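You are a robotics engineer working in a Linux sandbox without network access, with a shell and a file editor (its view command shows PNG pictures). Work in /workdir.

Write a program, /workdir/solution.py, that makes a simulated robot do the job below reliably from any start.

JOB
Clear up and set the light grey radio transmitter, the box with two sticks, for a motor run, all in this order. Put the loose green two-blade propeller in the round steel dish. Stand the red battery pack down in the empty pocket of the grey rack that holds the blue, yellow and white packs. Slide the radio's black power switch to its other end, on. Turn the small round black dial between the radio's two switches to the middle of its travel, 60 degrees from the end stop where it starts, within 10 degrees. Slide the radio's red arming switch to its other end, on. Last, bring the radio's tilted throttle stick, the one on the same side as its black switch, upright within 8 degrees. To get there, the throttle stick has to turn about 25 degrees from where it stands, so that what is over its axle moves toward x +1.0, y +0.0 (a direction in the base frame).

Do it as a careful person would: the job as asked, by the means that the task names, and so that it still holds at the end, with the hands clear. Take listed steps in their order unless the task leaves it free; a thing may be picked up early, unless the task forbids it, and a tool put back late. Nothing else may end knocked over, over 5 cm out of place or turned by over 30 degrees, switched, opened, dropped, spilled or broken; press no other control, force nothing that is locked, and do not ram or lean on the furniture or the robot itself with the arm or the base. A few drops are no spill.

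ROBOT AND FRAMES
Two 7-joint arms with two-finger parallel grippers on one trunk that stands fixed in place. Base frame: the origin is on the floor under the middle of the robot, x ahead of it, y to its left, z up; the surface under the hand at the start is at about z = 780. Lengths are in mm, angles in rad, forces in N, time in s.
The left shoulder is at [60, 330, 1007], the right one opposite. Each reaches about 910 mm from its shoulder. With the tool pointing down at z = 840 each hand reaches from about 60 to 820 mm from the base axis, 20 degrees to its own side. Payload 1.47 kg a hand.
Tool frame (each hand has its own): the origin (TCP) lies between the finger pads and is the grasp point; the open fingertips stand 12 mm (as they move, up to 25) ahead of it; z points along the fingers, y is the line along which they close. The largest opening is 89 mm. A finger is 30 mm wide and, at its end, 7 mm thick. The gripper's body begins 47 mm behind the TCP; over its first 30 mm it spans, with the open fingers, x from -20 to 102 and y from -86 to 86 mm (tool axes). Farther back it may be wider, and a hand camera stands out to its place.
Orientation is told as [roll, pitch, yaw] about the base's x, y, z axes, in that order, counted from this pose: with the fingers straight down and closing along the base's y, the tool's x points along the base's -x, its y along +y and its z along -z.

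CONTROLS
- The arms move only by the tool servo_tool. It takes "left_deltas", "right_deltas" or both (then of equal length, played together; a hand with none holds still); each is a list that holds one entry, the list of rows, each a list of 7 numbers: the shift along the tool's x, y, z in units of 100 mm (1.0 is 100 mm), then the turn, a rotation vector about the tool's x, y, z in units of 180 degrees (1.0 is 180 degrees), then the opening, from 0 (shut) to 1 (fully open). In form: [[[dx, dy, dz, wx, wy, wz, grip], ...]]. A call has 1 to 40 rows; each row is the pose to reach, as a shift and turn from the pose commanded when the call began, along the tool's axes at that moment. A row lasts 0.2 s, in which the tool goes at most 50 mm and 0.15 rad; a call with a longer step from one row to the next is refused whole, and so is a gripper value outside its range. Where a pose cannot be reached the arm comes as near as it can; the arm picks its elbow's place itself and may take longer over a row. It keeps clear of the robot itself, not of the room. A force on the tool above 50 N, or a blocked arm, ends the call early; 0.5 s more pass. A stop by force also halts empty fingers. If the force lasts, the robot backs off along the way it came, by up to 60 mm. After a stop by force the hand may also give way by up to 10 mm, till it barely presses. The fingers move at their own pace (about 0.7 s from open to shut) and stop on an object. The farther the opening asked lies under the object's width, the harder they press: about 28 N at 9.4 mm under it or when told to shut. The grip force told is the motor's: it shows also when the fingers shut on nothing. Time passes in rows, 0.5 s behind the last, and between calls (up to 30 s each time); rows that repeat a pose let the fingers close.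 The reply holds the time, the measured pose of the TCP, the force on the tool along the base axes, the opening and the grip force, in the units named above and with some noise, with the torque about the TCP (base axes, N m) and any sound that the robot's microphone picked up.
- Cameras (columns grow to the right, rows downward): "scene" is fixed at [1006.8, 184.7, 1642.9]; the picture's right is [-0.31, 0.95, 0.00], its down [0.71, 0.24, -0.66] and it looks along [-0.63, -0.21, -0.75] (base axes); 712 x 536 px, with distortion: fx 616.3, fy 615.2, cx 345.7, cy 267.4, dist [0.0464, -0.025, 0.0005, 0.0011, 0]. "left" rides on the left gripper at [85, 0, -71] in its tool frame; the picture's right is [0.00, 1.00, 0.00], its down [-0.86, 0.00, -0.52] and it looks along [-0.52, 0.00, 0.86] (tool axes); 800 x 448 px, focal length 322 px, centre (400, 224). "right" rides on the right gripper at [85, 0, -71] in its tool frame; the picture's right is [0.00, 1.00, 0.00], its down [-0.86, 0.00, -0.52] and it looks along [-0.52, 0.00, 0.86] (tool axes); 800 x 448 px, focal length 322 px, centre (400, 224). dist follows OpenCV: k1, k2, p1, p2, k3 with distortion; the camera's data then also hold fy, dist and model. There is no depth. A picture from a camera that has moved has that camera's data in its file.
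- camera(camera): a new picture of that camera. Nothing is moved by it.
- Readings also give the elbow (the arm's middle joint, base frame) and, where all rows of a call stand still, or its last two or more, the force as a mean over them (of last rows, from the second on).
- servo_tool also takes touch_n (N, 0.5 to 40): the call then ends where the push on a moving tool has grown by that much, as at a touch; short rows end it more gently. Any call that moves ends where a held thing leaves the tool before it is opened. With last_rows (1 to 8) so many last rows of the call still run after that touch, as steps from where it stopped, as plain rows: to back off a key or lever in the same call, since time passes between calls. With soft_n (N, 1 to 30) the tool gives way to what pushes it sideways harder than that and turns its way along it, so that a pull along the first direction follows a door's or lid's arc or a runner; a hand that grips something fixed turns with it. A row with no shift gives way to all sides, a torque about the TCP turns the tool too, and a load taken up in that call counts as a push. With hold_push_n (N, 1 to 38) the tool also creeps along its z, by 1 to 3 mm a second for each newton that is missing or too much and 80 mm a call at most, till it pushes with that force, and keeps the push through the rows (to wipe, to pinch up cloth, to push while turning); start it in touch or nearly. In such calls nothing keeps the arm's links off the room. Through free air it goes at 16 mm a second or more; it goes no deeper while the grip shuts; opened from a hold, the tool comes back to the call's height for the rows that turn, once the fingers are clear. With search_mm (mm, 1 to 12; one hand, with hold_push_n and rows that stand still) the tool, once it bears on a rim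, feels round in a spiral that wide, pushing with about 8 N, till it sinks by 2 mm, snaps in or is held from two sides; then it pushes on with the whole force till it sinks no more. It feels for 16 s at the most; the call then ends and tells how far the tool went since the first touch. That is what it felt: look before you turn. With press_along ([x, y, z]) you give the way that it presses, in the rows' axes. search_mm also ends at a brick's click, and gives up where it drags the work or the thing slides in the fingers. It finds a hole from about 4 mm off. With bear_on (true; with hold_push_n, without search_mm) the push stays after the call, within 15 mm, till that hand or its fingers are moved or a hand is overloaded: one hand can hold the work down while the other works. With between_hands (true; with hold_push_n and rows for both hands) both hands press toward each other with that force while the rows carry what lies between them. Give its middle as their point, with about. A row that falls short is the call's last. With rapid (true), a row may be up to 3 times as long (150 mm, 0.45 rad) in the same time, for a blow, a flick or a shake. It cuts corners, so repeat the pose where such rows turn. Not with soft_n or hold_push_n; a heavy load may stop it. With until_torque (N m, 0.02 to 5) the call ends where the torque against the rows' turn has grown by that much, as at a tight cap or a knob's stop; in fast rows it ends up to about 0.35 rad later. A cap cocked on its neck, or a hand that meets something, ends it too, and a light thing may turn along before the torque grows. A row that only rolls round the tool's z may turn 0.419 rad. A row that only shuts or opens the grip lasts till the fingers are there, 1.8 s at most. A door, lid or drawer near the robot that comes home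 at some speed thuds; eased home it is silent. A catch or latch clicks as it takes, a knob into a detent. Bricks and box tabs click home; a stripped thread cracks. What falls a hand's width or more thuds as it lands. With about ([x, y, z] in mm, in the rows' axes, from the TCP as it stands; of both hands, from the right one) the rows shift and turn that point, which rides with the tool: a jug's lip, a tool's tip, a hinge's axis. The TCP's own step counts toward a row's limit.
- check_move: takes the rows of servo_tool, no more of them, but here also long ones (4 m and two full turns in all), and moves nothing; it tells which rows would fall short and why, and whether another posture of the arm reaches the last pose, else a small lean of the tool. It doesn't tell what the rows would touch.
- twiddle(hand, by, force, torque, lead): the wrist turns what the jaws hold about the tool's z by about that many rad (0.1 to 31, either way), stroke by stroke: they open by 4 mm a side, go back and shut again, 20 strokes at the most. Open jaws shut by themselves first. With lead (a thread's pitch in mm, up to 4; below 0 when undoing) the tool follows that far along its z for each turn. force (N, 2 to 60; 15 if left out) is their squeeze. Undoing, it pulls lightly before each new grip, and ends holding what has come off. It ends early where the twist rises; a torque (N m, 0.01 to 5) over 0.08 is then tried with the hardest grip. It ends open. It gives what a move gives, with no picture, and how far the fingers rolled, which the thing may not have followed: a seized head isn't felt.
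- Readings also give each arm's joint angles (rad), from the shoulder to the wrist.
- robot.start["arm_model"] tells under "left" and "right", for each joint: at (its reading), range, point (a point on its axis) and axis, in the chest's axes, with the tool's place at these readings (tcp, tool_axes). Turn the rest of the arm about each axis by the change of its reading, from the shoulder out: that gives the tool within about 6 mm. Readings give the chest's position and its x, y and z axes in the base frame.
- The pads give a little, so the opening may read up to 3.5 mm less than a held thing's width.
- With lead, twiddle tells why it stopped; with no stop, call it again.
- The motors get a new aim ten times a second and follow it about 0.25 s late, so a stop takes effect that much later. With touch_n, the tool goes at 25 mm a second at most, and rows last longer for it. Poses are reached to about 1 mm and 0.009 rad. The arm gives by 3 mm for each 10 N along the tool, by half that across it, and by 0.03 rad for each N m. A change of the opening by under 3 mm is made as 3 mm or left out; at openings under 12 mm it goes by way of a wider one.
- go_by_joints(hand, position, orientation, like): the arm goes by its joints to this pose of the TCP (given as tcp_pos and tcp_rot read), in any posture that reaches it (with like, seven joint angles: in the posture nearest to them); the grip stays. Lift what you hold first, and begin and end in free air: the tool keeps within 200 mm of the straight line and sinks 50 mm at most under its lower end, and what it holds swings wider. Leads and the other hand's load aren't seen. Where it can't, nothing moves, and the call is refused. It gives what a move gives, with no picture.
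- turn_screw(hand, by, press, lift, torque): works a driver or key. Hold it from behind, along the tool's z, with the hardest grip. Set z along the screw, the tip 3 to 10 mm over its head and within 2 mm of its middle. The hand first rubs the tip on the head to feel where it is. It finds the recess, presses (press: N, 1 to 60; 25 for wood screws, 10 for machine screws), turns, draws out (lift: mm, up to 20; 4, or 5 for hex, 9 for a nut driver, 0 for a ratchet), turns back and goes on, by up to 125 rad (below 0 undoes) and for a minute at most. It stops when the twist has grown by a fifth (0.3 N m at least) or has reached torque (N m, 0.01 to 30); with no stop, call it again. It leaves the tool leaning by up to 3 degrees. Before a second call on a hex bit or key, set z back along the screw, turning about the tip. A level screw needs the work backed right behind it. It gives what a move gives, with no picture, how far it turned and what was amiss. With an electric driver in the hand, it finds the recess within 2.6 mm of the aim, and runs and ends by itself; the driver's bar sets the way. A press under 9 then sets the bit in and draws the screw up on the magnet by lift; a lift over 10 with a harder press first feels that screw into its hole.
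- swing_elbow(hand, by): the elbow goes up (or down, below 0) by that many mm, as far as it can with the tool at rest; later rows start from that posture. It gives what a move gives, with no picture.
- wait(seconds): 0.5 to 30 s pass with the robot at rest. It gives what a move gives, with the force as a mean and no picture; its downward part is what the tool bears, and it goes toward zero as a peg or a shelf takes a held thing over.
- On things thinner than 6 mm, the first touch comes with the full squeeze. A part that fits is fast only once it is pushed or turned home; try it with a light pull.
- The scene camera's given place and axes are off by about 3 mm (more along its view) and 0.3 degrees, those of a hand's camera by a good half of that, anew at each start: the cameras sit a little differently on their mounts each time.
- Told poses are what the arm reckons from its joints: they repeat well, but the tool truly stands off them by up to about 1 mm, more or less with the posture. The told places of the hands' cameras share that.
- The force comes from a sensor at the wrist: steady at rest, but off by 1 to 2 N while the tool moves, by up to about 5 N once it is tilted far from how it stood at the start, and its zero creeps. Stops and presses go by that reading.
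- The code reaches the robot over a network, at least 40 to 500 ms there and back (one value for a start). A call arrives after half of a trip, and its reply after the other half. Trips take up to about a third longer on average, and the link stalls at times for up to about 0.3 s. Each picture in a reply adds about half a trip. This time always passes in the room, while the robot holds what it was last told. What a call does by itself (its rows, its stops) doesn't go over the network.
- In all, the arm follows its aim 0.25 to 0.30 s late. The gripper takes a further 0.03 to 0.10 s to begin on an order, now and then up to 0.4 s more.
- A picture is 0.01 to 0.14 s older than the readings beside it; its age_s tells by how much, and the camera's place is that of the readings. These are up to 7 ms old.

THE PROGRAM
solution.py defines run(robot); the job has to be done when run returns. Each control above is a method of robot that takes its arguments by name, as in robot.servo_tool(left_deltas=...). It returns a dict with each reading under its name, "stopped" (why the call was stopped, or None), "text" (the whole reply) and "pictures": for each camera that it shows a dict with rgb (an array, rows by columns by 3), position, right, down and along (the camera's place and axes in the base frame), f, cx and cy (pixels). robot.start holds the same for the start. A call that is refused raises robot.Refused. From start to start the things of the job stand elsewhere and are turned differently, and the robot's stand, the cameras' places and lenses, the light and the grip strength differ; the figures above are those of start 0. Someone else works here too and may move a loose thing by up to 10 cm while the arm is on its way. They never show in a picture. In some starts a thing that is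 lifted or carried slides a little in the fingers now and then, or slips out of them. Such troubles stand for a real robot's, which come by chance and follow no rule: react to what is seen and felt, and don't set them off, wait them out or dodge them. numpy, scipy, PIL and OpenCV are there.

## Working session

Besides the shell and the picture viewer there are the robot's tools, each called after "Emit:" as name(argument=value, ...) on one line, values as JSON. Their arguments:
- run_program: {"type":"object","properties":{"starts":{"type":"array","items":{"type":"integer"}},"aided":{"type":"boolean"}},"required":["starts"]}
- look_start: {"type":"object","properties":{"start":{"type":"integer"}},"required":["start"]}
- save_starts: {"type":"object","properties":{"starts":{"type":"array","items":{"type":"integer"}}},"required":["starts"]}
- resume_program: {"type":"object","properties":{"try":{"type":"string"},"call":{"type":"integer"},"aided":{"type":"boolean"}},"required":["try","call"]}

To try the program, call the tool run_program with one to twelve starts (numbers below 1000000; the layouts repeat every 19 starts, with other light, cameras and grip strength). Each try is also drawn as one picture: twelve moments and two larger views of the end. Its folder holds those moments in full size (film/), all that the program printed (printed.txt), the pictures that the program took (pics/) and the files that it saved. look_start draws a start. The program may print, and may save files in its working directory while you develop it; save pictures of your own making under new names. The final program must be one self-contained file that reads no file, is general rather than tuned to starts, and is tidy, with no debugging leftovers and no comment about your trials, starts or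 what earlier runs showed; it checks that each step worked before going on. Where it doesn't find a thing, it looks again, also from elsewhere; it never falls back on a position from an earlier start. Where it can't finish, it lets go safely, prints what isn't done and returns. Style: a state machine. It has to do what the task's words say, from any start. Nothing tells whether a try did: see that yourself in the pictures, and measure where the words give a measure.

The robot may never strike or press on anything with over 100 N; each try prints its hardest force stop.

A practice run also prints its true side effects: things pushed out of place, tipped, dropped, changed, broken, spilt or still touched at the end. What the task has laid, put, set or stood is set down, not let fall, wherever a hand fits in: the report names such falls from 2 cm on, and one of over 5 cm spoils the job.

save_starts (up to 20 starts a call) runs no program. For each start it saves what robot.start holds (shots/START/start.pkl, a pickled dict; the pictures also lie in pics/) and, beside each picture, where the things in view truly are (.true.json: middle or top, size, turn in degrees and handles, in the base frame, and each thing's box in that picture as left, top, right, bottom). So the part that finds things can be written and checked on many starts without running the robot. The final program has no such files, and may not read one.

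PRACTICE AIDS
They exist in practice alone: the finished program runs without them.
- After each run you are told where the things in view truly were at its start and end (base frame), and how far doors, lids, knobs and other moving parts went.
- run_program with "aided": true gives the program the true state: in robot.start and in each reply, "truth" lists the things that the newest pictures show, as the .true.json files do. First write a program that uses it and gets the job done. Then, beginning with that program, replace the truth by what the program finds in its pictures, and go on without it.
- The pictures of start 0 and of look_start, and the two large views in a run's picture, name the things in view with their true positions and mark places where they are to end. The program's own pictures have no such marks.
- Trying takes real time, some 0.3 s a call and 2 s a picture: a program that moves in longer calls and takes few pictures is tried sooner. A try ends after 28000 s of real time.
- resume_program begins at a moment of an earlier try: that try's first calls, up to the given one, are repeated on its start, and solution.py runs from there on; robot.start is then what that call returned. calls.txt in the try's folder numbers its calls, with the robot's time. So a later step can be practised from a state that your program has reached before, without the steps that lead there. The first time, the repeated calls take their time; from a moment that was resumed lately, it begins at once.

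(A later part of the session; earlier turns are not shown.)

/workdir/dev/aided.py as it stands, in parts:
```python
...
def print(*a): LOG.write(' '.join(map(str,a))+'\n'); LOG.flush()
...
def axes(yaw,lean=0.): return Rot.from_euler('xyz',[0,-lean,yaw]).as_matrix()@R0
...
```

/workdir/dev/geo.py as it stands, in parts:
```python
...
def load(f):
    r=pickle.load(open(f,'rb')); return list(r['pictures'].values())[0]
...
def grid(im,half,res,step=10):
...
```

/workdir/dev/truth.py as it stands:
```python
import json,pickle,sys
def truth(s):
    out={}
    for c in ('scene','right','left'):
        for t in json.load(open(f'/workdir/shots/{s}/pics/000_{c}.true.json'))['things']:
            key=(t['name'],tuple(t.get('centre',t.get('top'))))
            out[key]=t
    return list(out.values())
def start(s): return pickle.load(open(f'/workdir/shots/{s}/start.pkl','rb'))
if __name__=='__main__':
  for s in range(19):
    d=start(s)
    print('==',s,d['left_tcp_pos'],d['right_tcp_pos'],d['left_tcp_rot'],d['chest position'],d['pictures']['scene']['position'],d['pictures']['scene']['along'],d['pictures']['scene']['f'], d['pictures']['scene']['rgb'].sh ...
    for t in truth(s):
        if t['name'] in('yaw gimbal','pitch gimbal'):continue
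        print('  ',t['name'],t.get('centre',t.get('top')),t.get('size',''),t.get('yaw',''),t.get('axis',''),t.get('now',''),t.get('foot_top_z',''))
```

View /workdir/dev/a.jpg

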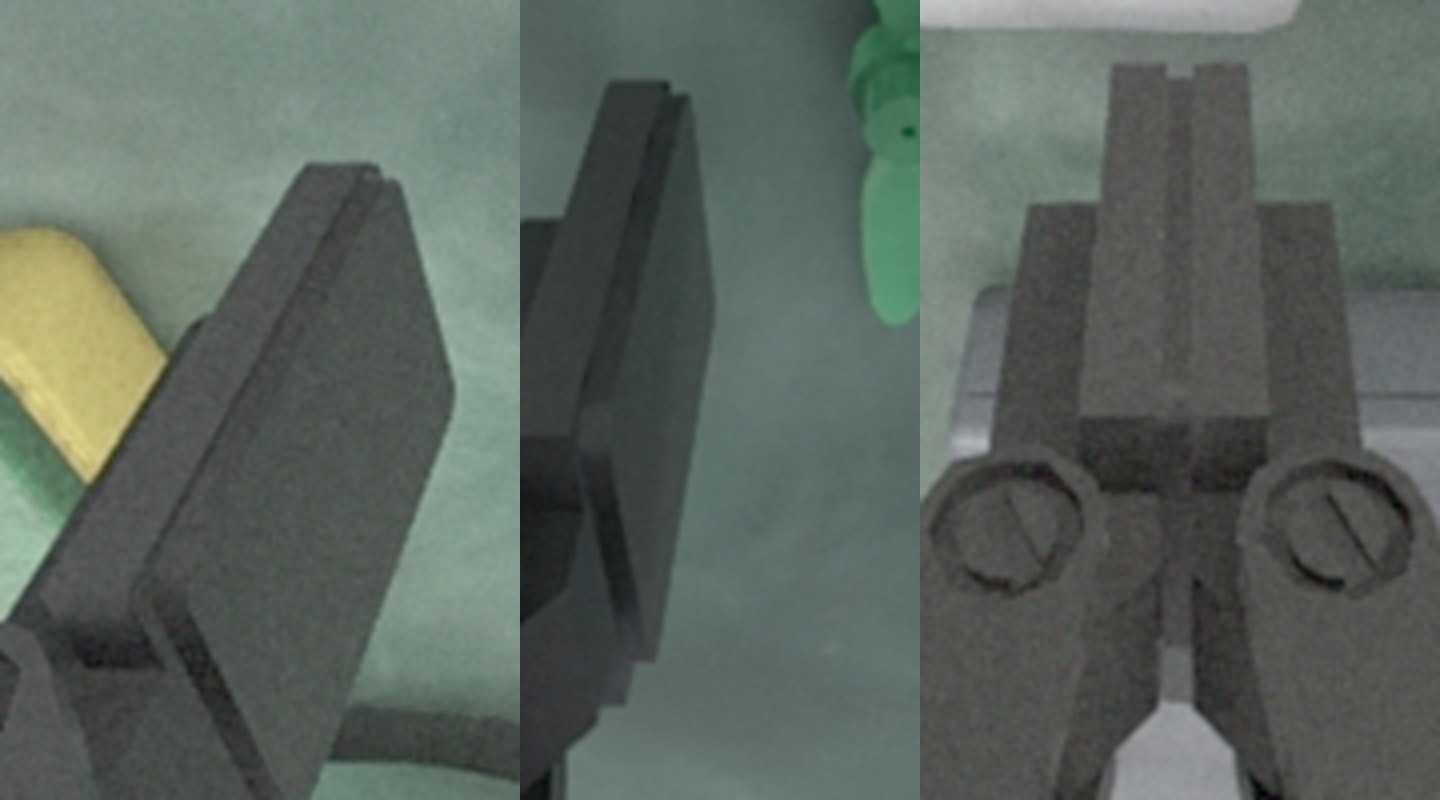

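View /workdir/dev/b.jpg

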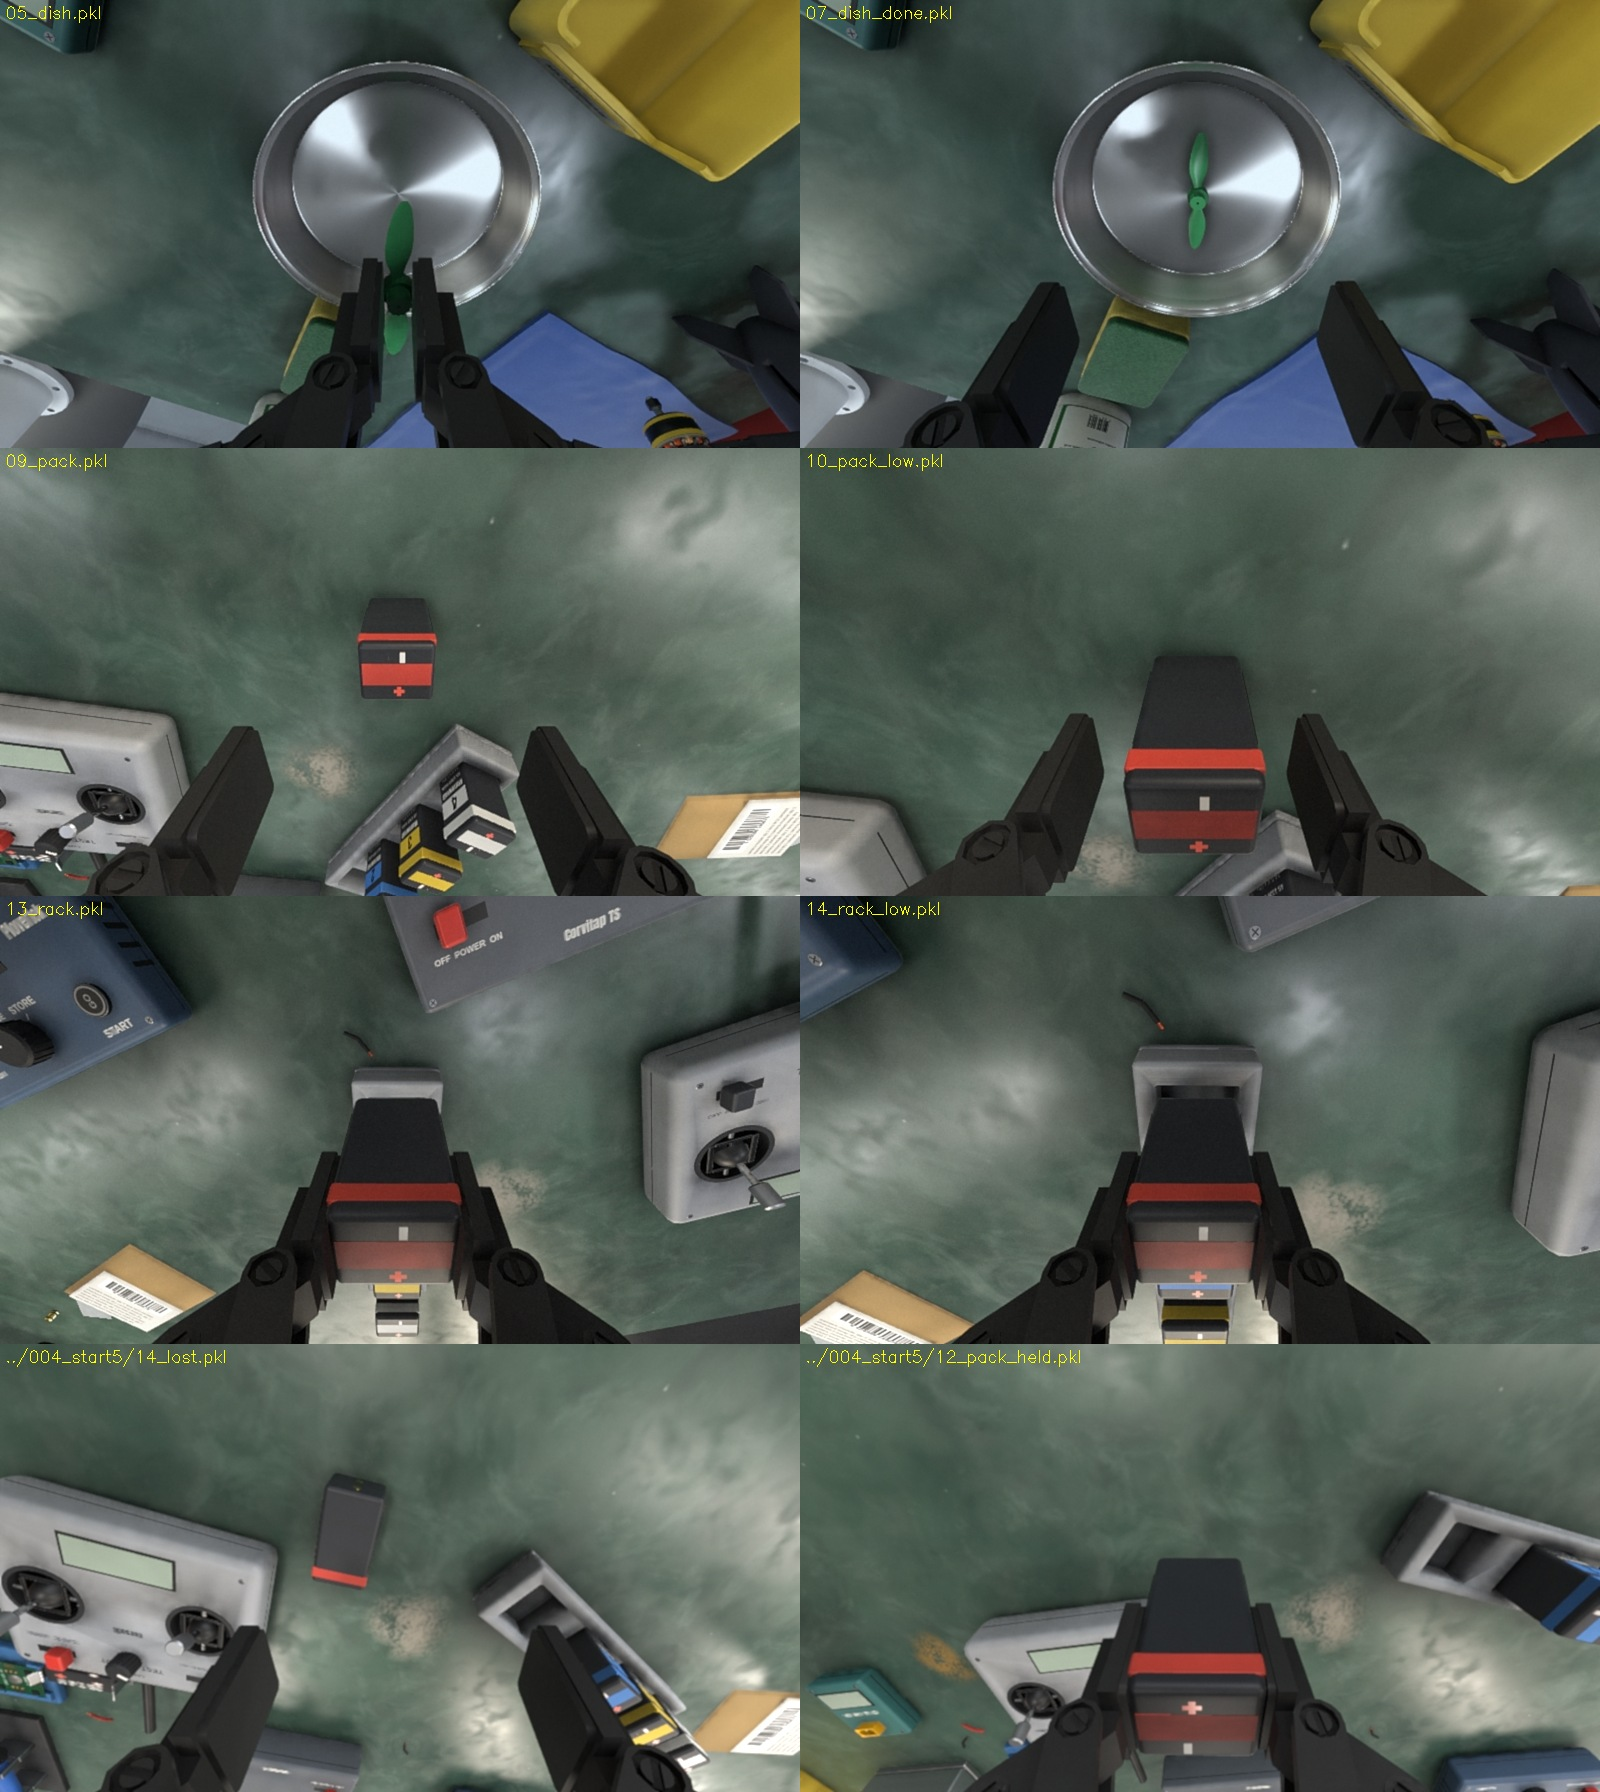

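```bash
cd /workdir; mkdir -p src; cat > src/10_view.py <<'E'
# ---------------------------------------------------------------------------------- pictures

def tint(rgb):
    """Colours as log lightness, red against green, and blue against yellow."""
    red, green, blue = np.moveaxis(np.log(np.asarray(rgb, np.float32) + 16), -1, 0)
    return np.stack([(red + green + blue) / 3, red - green, blue - (red + green) / 2], -1)


class View:
    """A picture with its camera. `shift` corrects the camera's place along the camera's own axes."""

    def __init__(self, picture, shift=(0, 0, 0)):
        self.axes = np.array([picture["right"], picture["down"], picture["along"]], float)
        self.position = np.array(picture["position"], float) + np.array(shift) @ self.axes
        self.focus = np.array([picture["f"], picture.get("fy", picture["f"])])
        self.centre = np.array([picture["cx"], picture["cy"]]) - 0.5
        self.distortion = picture.get("dist")
        self.colour = cv2.GaussianBlur(tint(picture["rgb"]), (0, 0), 0.7)
        self.clear = np.zeros(self.colour.shape[:2], np.uint8)
        self.clear[2:-2, 2:-2] = 1

    def project(self, points):
        local = (np.asarray(points) - self.position) @ self.axes.T
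        flat = np.clip(local[..., :2] / np.maximum(local[..., 2:], 1), -3, 3)
        if self.distortion is not None:
            k1, k2, p1, p2, k3 = self.distortion
            x, y = flat[..., 0], flat[..., 1]
            r = np.minimum(x * x + y * y, 1.5)
            bend = np.stack([2 * p1 * x * y + p2 * (r + 2 * x * x), p1 * (r + 2 * y * y) + 2 * p2 * x * y], -1)
            flat = flat * (1 + k1 * r + k2 * r ** 2 + k3 * r ** 3)[..., None] + bend
        return self.centre + self.focus * flat

    def read(self, pixels):
        """The colours at a two-dimensional array of pixels, and whether each is in clear view."""
        pixels = pixels.astype(np.float32)
        return (cv2.remap(self.colour, pixels, None, cv2.INTER_LINEAR, borderMode=cv2.BORDER_REPLICATE),
                cv2.remap(self.clear, pixels, None, cv2.INTER_NEAREST) > 0)

    def hide(self, corners):
        """Marks what lies behind a convex body as out of view."""
        hull = cv2.convexHull(np.round(self.project(corners)).astype(np.int32))
        cv2.fillConvexPoly(self.clear, hull, 0)


def line(start, end, count):
    """Samples along a straight edge, each a point and the edge's direction."""
    start, end = np.array(start, float), np.array(end, float)
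    points = start + np.linspace(0, 1, count)[:, None] * (end - start)
    return np.stack([points, np.broadcast_to(unit(end - start), points.shape)], 1)


def ring(centre, radius, count, span=(0, TAU)):
    """Samples along a level circle, counterclockwise."""
    angle = np.linspace(*span, count, endpoint=False)
    out = np.stack([np.cos(angle), np.sin(angle), 0 * angle], -1)
    return np.stack([np.array(centre) + radius * out, np.cross(UP, out)], 1)


def fit_edges(view, edges, contrast, place, guess, spread, reaches=(6, 4, 2.5)):
    """Moves a model's edges onto those of the picture.

    `place(parameters, points)` takes model points to the base frame, and `spread` is how far each
    parameter is expected to be from `guess`. `contrast` weighs the change of tint from an edge's left
    to its right. Returns the parameters and the share of the visible edges that were met.
    """
    guess, spread = np.array(guess, float), np.array(spread, float)
    found, share = guess, 0.0
    for reach in reaches:
        pixels = view.project(place(found, edges[:, 0]))
        along = unit(view.project(place(found, edges[:, 0] + 0.1 * edges[:, 1])) - pixels)
        across = along @ [[0, 1], [-1, 0]]
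        steps = np.arange(-reach - 1, reach + 1.1, 0.25)
        strips = [view.read((pixels + side * along)[:, None] + steps[:, None] * across[:, None]) for side in (-1, 0, 1)]
        level = np.einsum("nsc,nc->ns", sum(colour for colour, _ in strips) / 3, np.broadcast_to(contrast, (len(edges), 3)))
        rise = level[:, 8:] - level[:, :-8]
        visible = strips[1][1].all(1)
        best = rise.argmax(1)
        met = visible & (rise.max(1) > 0.05) & (best > 0) & (best < rise.shape[1] - 1)
        if met.sum() < 12:
            return guess, 0.0
        target = pixels + steps[4:-4][best, None] * across

        def miss(parameters):
            return np.sum((view.project(place(parameters, edges[met, 0])) - target[met]) * across[met], 1)

        found = least_squares(lambda parameters: np.r_[miss(parameters), 0.3 * (parameters - guess) / spread],
                              found, x_scale=spread, loss="cauchy", f_scale=reach / 5).x
        share = np.sum(np.abs(miss(found)) < 1.0) / visible.sum()
    return found, share
E
cat > src/00_head.py <<'E'
import itertools

import cv2
import numpy as np
from scipy.optimize import least_squares
from scipy.spatial.transform import Rotation

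TAU = 2 * np.pi
UP = np.array([0.0, 0.0, 1.0])


def unit(vectors):
    return vectors / np.maximum(np.linalg.norm(vectors, axis=-1, keepdims=True), 1e-9)

E
cat > dev/lib.py <<'E'
import glob,sys,pickle,re
sys.path.insert(0,'/workdir/dev')
from truth import truth,start
for f in sorted(glob.glob('/workdir/src/*.py')): exec(compile(open(f).read(),f,'exec'))
E
cat > dev/fing.py <<'E'
from lib import *
a=np.radians(31.17)
MOUNT=dict(position=[85.2,0,-70.7],right=[0,1,0],down=[-np.cos(a),0,-np.sin(a)],along=[-np.sin(a),0,np.cos(a)])
def fe(h,t,g):
    w,th,px,pz=g
    out=[]
    for s in(1,-1):
        segs=[((w,h+2.5,t),(w,h+th-1,t),6),((w,h+th,t-1.5),(w,h+th,t-16),14),((-px+2,h,t-pz),(px-2,h,t-pz),16),((-px,h,t-30),(-px,h,t-pz-2),16)]
        for A,B,n in segs:
            A=np.multiply(A,[1,s,1]);B=np.multiply(B,[1,s,1])
            out.append(line(B,A,n) if s>0 else line(A,B,n))
    return np.concatenate(out)
V=[];W=[]
for s in range(19):
    d=start(s)
    for side in('left','right'):
        V.append(View({**d['pictures'][side],**MOUNT})); W.append(d[side+'_grip_width'])
g=np.array([15,7,14,1.])
for it in range(4):
    res=[fit_edges(v,fe(w/2,12,g),[1,-1,0],lambda p,x:x-p@v.axes,[0,0,0],[2,2,2],(12,6,3)) for v,w in zip(V,W)]
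    S=np.array([r[0] for r in res]); print(g.round(2),S.mean(0).round(2),S.std(0).round(2),np.round(np.sort([r[1] for r in res])[[0,1,2,5,19]],2))
    G=[]
    for v,w,sft in zip(V,W,S-S.mean(0)):
        e0=fe(w/2,12,g); D=[(fe(w/2,12,g+np.eye(4)[k])-e0)[:,0] for k in range(4)]
        def place(p,x):
            i=np.linalg.norm(x[:,None]-e0[None,:,0],axis=-1).argmin(1)
            return x-sft@v.axes+sum(p[k]*D[k][i] for k in range(4))
        G.append(fit_edges(v,e0,[1,-1,0],place,[0]*4,[2]*4)[0])
    g=g+np.median(G,0); print('  spread',np.std(G,0).round(2))
print(np.round(W,1))
E
cd dev; python3 fing.py
```

```text
[15.  7. 14.  1.] [ 0.28 -0.31  0.62] [0.88 0.87 2.21] [0.54 0.54 0.56 0.6  0.65]
  spread [0.72 0.52 0.72 0.34]
[13.4   8.52 14.48  1.57] [0.27 0.13 0.18] [0.9  0.88 2.18] [0.77 0.77 0.83 0.86 0.95]
  spread [0.09 0.24 0.48 0.33]
[13.48  8.54 14.14  1.45] [ 0.27 -0.02  0.16] [0.9  0.87 2.18] [0.67 0.69 0.84 0.87 0.92]
  spread [0.09 0.23 0.5  0.31]
[13.46  8.55 14.18  1.46] [0.27 0.01 0.17] [0.9  0.87 2.19] [0.68 0.69 0.84 0.87 0.93]
  spread [0.1  0.23 0.49 0.32]
[88.7 88.7 88.8 88.8 88.7 88.7 88.8 88.8 89.  89.  88.8 88.8 88.9 88.9
 88.7 88.7 89.  89.  88.8 88.8 88.8 88.8 88.8 88.8 88.9 88.9 88.7 88.7
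 88.8 88.8 88.9 88.9 88.8 88.8 88.9 88.9 88.8 88.8]
```

```bash
cd /workdir; cat > src/20_mount.py <<'E'
# ---------------------------------------------------------------------------------- the hand in its camera

MOUNT = dict(position=[85.2, 0, -70.7], right=[0, 1, 0], down=[-0.8556, 0, -0.5176], along=[-0.5176, 0, 0.8556])
DARK_TO_LIGHT = np.array([1.0, -1.0, 0.0])


def tip_length(opening):
    """How far the fingertips stand ahead of the TCP."""
    return np.interp(opening, [0, 12, 27, 40, 62, 75, 89], [24.7, 25.3, 25.0, 24.1, 20.6, 17.0, 12.0])


def mount_error(picture, opening):
    """How far a hand's camera sits off its told place, from the outline of the open fingers, and the fit's quality."""
    inner, tip = opening / 2, tip_length(opening)
    outline = [((13.5, inner + 2.5, tip), (13.5, inner + 7.5, tip), 6),
               ((13.5, inner + 8.55, tip - 1.5), (13.5, inner + 8.55, tip - 16), 14),
               ((-12, inner, tip - 1.45), (12, inner, tip - 1.45), 16),
               ((-14.2, inner, tip - 30), (-14.2, inner, tip - 3.5), 16)]
    mirror = np.array([1, -1, 1])
    edges = np.concatenate([line(b, a, n) for a, b, n in outline] + [line(a * mirror, b * mirror, n) for a, b, n in outline])
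    view = View({**picture, **MOUNT})
    return fit_edges(view, edges, DARK_TO_LIGHT, lambda shift, points: points - shift @ view.axes,
                     [0, 0, 0], [1.5, 1.5, 3], reaches=(14, 6, 3))
E
cat >> dev/lib.py <<'E'
def runs(): return sorted(glob.glob('/workdir/runs/005_*'))+sorted(glob.glob('/workdir/runs/006_*'))+sorted(glob.glob('/workdir/runs/004_*'))
_C={}
def calib(run):
    if run not in _C:
        d=start(int(run.split('start')[-1]))
        _C[run]={s:mount_error(d['pictures'][s],d[s+'_grip_width'])[0] for s in('left','right')}
    return _C[run]
def shots(pat,rs=None):
    for run in rs or runs():
        for f in sorted(glob.glob(run+'/[0-9]*.pkl')):
            if re.fullmatch(r'\d+_('+pat+r')\.pkl',f.split('/')[-1]):
                d=pickle.load(open(f,'rb')); s=d['side']; p=d['pictures'][s]
                v=View(p,calib(run)[s]); v.rgb=p['rgb']; v.name=f.split('runs/')[1]; v.d=d; v.side=s; v.pic=p
                v.tcp=np.array(d['reading'][s+'_tcp_pos']); v.R=Rotation.from_euler('xyz',d['reading'][s+'_tcp_rot']).as_matrix()@np.diag([-1.,1,-1]); v.width=d['reading'][s+'_grip_width']
                v.T=lambda n,d=d:[t for t in d['truth'] if t['name']==n]
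                yield v
def orth(v,c,z,half,res,yaw=0):
    a=np.arange(-half[0],half[0],res); b=np.arange(-half[1],half[1],res)
    A,B=np.meshgrid(a,b,indexing='ij'); cs,sn=np.cos(yaw),np.sin(yaw)
    P=np.stack([c[0]+cs*A-sn*B,c[1]+sn*A+cs*B,np.full_like(A,z)],-1)
    return cv2.remap(v.rgb,v.project(P).astype(np.float32),None,cv2.INTER_CUBIC)
from geo import grid
def tri(views,pix):
    A=0;b=0
    for v,p in zip(views,pix):
        d=unit(np.r_[(np.array(p)-v.centre)/v.focus,1]@v.axes); M=np.eye(3)-np.outer(d,d); A=A+M; b=b+M@v.position
    return np.linalg.solve(A,b)
E
cd dev; python3 - <<'E'
from lib import *
for run in runs()[:6]:
    for side in('left','right'):
        r=[mount_error(v.pic,v.width) for v in shots('.*',[run]) if v.side==side and v.width>88]
        print(run[-8:],side,calib(run)[side].round(2),'sd',np.std([x[0] for x in r],0).round(2),'mean',np.mean([x[0] for x in r],0).round(2),np.round([x[1] for x in r],2))
ims=[]
vs=list(shots('radio_far'))
for z in (822,825):
    acc=[orth(v,v.T('model dial')[0]['centre']-np.array([40,0,0]),z,(85,95),0.25).astype(float) for v in vs if v.T('model dial')]
    ims.append(grid(np.mean(acc,0).astype(np.uint8),(85,95),0.25))
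cv2.imwrite('a.jpg',np.hstack(ims),[1,93])
E
```

```text
Traceback (most recent call last):
  File "<stdin>", line 4, in <module>
  File "/workdir/dev/lib.py", line 16, in shots
    d=pickle.load(open(f,'rb')); s=d['side']; p=d['pictures'][s]
                                   ~^^^^^^^^
KeyError: 'side'
```

View /workdir/dev/a.jpg

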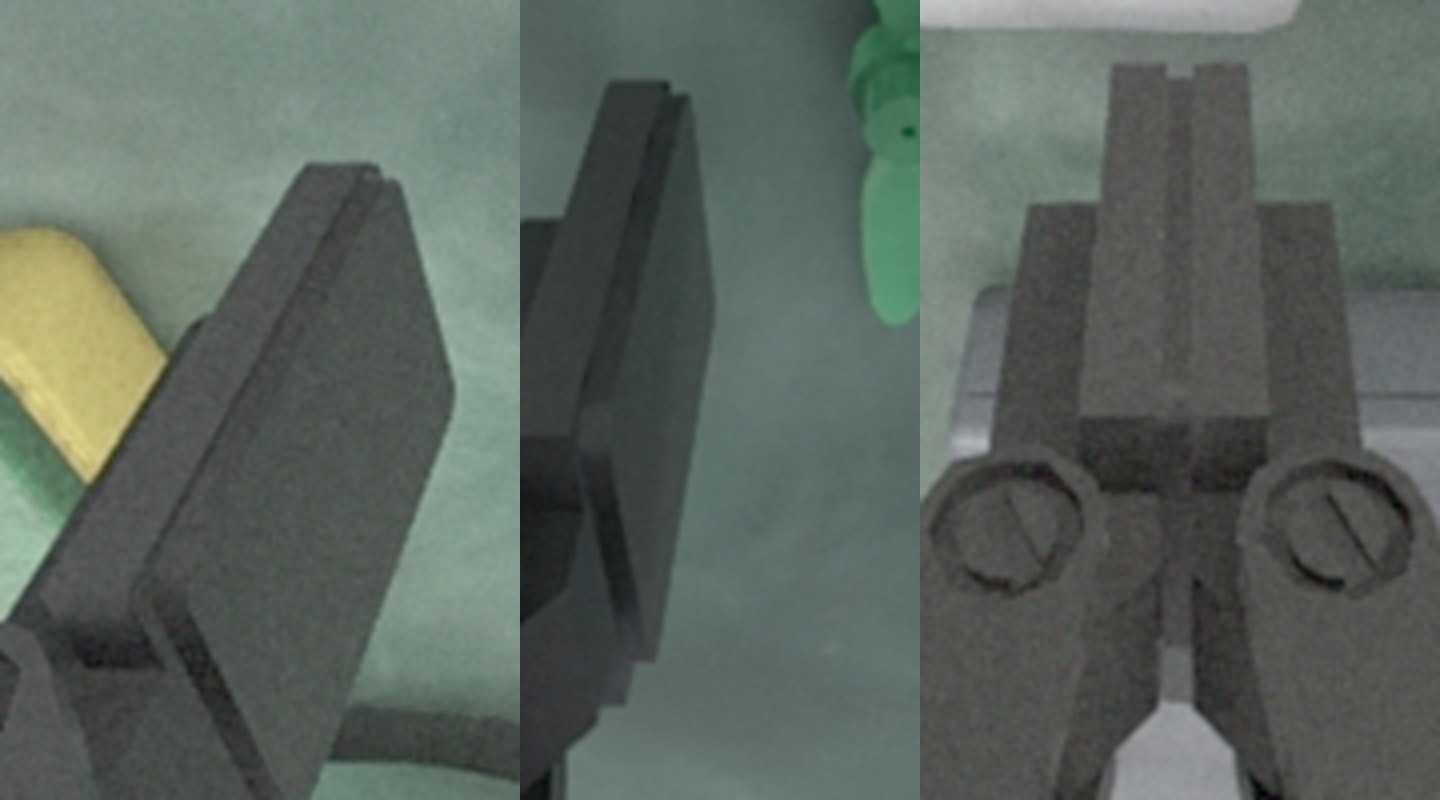

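```bash
cd /workdir; ls -la . src dev runs; for f in src/*.py; do echo "#### $f"; cat $f; done
```

```text
.:
total 48
drwxr-xr-x  8 agent agent 4096 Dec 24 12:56 .
drwxr-xr-x 22 root  root  4096 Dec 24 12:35 ..
drwxr-xr-x  2 agent agent 4096 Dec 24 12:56 dev
drwxr-xr-x  2 agent agent 4096 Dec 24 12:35 pics
drwxr-xr-x 17 agent agent 4096 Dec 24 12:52 runs
drwxr-xr-x 21 agent agent 4096 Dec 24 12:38 shots
-rw-r--r--  1 agent agent 8726 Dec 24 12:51 solution.py
drwxr-xr-x  2 agent agent 4096 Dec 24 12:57 src
drwxr-xr-x  3 agent agent 4096 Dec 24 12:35 start0

dev:
total 4880
drwxr-xr-x 2 agent agent   4096 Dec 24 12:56 .
drwxr-xr-x 8 agent agent   4096 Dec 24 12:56 ..
-rw-r--r-- 1 agent agent 122027 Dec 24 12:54 a.jpg
-rw-r--r-- 1 agent agent   8726 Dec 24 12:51 aided.py
-rw-r--r-- 1 agent agent 480849 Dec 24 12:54 b.jpg
-rw-r--r-- 1 agent agent   1689 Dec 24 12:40 base.py
-rw-r--r-- 1 agent agent   1453 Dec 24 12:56 fing.py
-rw-r--r-- 1 agent agent   1401 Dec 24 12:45 geo.py
-rw-r--r-- 1 agent agent   1732 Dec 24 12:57 lib.py
-rw-r--r-- 1 agent agent 405563 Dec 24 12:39 m_left_0.jpg
-rw-r--r-- 1 agent agent 451021 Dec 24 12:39 m_left_1.jpg
-rw-r--r-- 1 agent agent 519956 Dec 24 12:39 m_left_2.jpg
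-rw-r--r-- 1 agent agent 409019 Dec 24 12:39 m_right_0.jpg
-rw-r--r-- 1 agent agent 420616 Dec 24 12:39 m_right_1.jpg
-rw-r--r-- 1 agent agent 521708 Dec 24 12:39 m_right_2.jpg
-rw-r--r-- 1 agent agent 466081 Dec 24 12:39 m_scene_0.jpg
-rw-r--r-- 1 agent agent 474599 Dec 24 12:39 m_scene_1.jpg
-rw-r--r-- 1 agent agent 659196 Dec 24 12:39 m_scene_2.jpg
-rw-r--r-- 1 agent agent    623 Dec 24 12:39 montage.py
-rw-r--r-- 1 agent agent    567 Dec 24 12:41 sheet.py
-rw-r--r-- 1 agent agent    919 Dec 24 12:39 truth.py

runs:
total 68
drwxr-xr-x 17 agent agent 4096 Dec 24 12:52 .
drwxr-xr-x  8 agent agent 4096 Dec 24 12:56 ..
drwxr-xr-x  4 agent agent 4096 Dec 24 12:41 002_start0
drwxr-xr-x  4 agent agent 4096 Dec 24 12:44 003_start0
drwxr-xr-x  4 agent agent 4096 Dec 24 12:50 004_start0
drwxr-xr-x  4 agent agent 4096 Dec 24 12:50 004_start12
drwxr-xr-x  4 agent agent 4096 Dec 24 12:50 004_start5
drwxr-xr-x  4 agent agent 4096 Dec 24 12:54 005_start1
drwxr-xr-x  4 agent agent 4096 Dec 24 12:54 005_start10
drwxr-xr-x  4 agent agent 4096 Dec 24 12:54 005_start11
drwxr-xr-x  4 agent agent 4096 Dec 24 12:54 005_start2
drwxr-xr-x  4 agent agent 4096 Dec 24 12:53 005_start3
drwxr-xr-x  4 agent agent 4096 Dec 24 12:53 005_start4
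drwxr-xr-x  4 agent agent 4096 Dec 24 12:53 005_start6
drwxr-xr-x  4 agent agent 4096 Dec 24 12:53 005_start7
drwxr-xr-x  4 agent agent 4096 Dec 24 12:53 005_start8
drwxr-xr-x  4 agent agent 4096 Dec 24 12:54 005_start9

src:
total 24
drwxr-xr-x 2 agent agent 4096 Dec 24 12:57 .
drwxr-xr-x 8 agent agent 4096 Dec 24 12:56 ..
-rw-r--r-- 1 agent agent  291 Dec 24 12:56 00_head.py
-rw-r--r-- 1 agent agent 4695 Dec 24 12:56 10_view.py
-rw-r--r-- 1 agent agent 1327 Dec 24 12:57 20_mount.py
#### src/00_head.py
import itertools

import cv2
import numpy as np
from scipy.optimize import least_squares
from scipy.spatial.transform import Rotation

TAU = 2 * np.pi
UP = np.array([0.0, 0.0, 1.0])


def unit(vectors):
    return vectors / np.maximum(np.linalg.norm(vectors, axis=-1, keepdims=True), 1e-9)

#### src/10_view.py
# ---------------------------------------------------------------------------------- pictures

def tint(rgb):
    """Colours as log lightness, red against green, and blue against yellow."""
    red, green, blue = np.moveaxis(np.log(np.asarray(rgb, np.float32) + 16), -1, 0)
    return np.stack([(red + green + blue) / 3, red - green, blue - (red + green) / 2], -1)


class View:
    """A picture with its camera. `shift` corrects the camera's place along the camera's own axes."""

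    def __init__(self, picture, shift=(0, 0, 0)):
        self.axes = np.array([picture["right"], picture["down"], picture["along"]], float)
        self.position = np.array(picture["position"], float) + np.array(shift) @ self.axes
        self.focus = np.array([picture["f"], picture.get("fy", picture["f"])])
        self.centre = np.array([picture["cx"], picture["cy"]]) - 0.5
        self.distortion = picture.get("dist")
        self.colour = cv2.GaussianBlur(tint(picture["rgb"]), (0, 0), 0.7)
        self.clear = np.zeros(self.colour.shape[:2], np.uint8)
        self.clear[2:-2, 2:-2] = 1

    def project(self, points):
        local = (np.asarray(points) - self.position) @ self.axes.T
        flat = np.clip(local[..., :2] / np.maximum(local[..., 2:], 1), -3, 3)
        if self.distortion is not None:
            k1, k2, p1, p2, k3 = self.distortion
            x, y = flat[..., 0], flat[..., 1]
            r = np.minimum(x * x + y * y, 1.5)
            bend = np.stack([2 * p1 * x * y + p2 * (r + 2 * x * x), p1 * (r + 2 * y * y) + 2 * p2 * x * y], -1)
            flat = flat * (1 + k1 * r + k2 * r ** 2 + k3 * r ** 3)[..., None] + bend
        return self.centre + self.focus * flat

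    def read(self, pixels):
        """The colours at a two-dimensional array of pixels, and whether each is in clear view."""
        pixels = pixels.astype(np.float32)
        return (cv2.remap(self.colour, pixels, None, cv2.INTER_LINEAR, borderMode=cv2.BORDER_REPLICATE),
                cv2.remap(self.clear, pixels, None, cv2.INTER_NEAREST) > 0)

    def hide(self, corners):
        """Marks what lies behind a convex body as out of view."""
        hull = cv2.convexHull(np.round(self.project(corners)).astype(np.int32))
        cv2.fillConvexPoly(self.clear, hull, 0)


def line(start, end, count):
    """Samples along a straight edge, each a point and the edge's direction."""
    start, end = np.array(start, float), np.array(end, float)
    points = start + np.linspace(0, 1, count)[:, None] * (end - start)
    return np.stack([points, np.broadcast_to(unit(end - start), points.shape)], 1)


def ring(centre, radius, count, span=(0, TAU)):
    """Samples along a level circle, counterclockwise."""
    angle = np.linspace(*span, count, endpoint=False)
    out = np.stack([np.cos(angle), np.sin(angle), 0 * angle], -1)
    return np.stack([np.array(centre) + radius * out, np.cross(UP, out)], 1)


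def fit_edges(view, edges, contrast, place, guess, spread, reaches=(6, 4, 2.5)):
    """Moves a model's edges onto those of the picture.

    `place(parameters, points)` takes model points to the base frame, and `spread` is how far each
    parameter is expected to be from `guess`. `contrast` weighs the change of tint from an edge's left
    to its right. Returns the parameters and the share of the visible edges that were met.
    """
    guess, spread = np.array(guess, float), np.array(spread, float)
    found, share = guess, 0.0
    for reach in reaches:
        pixels = view.project(place(found, edges[:, 0]))
        along = unit(view.project(place(found, edges[:, 0] + 0.1 * edges[:, 1])) - pixels)
        across = along @ [[0, 1], [-1, 0]]
        steps = np.arange(-reach - 1, reach + 1.1, 0.25)
        strips = [view.read((pixels + side * along)[:, None] + steps[:, None] * across[:, None]) for side in (-1, 0, 1)]
        level = np.einsum("nsc,nc->ns", sum(colour for colour, _ in strips) / 3, np.broadcast_to(contrast, (len(edges), 3)))
        rise = level[:, 8:] - level[:, :-8]
        visible = strips[1][1].all(1)
        best = rise.argmax(1)
        met = visible & (rise.max(1) > 0.05) & (best > 0) & (best < rise.shape[1] - 1)
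        if met.sum() < 12:
            return guess, 0.0
        target = pixels + steps[4:-4][best, None] * across

        def miss(parameters):
            return np.sum((view.project(place(parameters, edges[met, 0])) - target[met]) * across[met], 1)

        found = least_squares(lambda parameters: np.r_[miss(parameters), 0.3 * (parameters - guess) / spread],
                              found, x_scale=spread, loss="cauchy", f_scale=reach / 5).x
        share = np.sum(np.abs(miss(found)) < 1.0) / visible.sum()
    return found, share
#### src/20_mount.py
# ---------------------------------------------------------------------------------- the hand in its camera

MOUNT = dict(position=[85.2, 0, -70.7], right=[0, 1, 0], down=[-0.8556, 0, -0.5176], along=[-0.5176, 0, 0.8556])
DARK_TO_LIGHT = np.array([1.0, -1.0, 0.0])


def tip_length(opening):
    """How far the fingertips stand ahead of the TCP."""
    return np.interp(opening, [0, 12, 27, 40, 62, 75, 89], [24.7, 25.3, 25.0, 24.1, 20.6, 17.0, 12.0])


def mount_error(picture, opening):
    """How far a hand's camera sits off its told place, from the outline of the open fingers, and the fit's quality."""
    inner, tip = opening / 2, tip_length(opening)
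    outline = [((13.5, inner + 2.5, tip), (13.5, inner + 7.5, tip), 6),
               ((13.5, inner + 8.55, tip - 1.5), (13.5, inner + 8.55, tip - 16), 14),
               ((-12, inner, tip - 1.45), (12, inner, tip - 1.45), 16),
               ((-14.2, inner, tip - 30), (-14.2, inner, tip - 3.5), 16)]
    mirror = np.array([1, -1, 1])
    edges = np.concatenate([line(b, a, n) for a, b, n in outline] + [line(a * mirror, b * mirror, n) for a, b, n in outline])
    view = View({**picture, **MOUNT})
    return fit_edges(view, edges, DARK_TO_LIGHT, lambda shift, points: points - shift @ view.axes,
                     [0, 0, 0], [1.5, 1.5, 3], reaches=(14, 6, 3))
```

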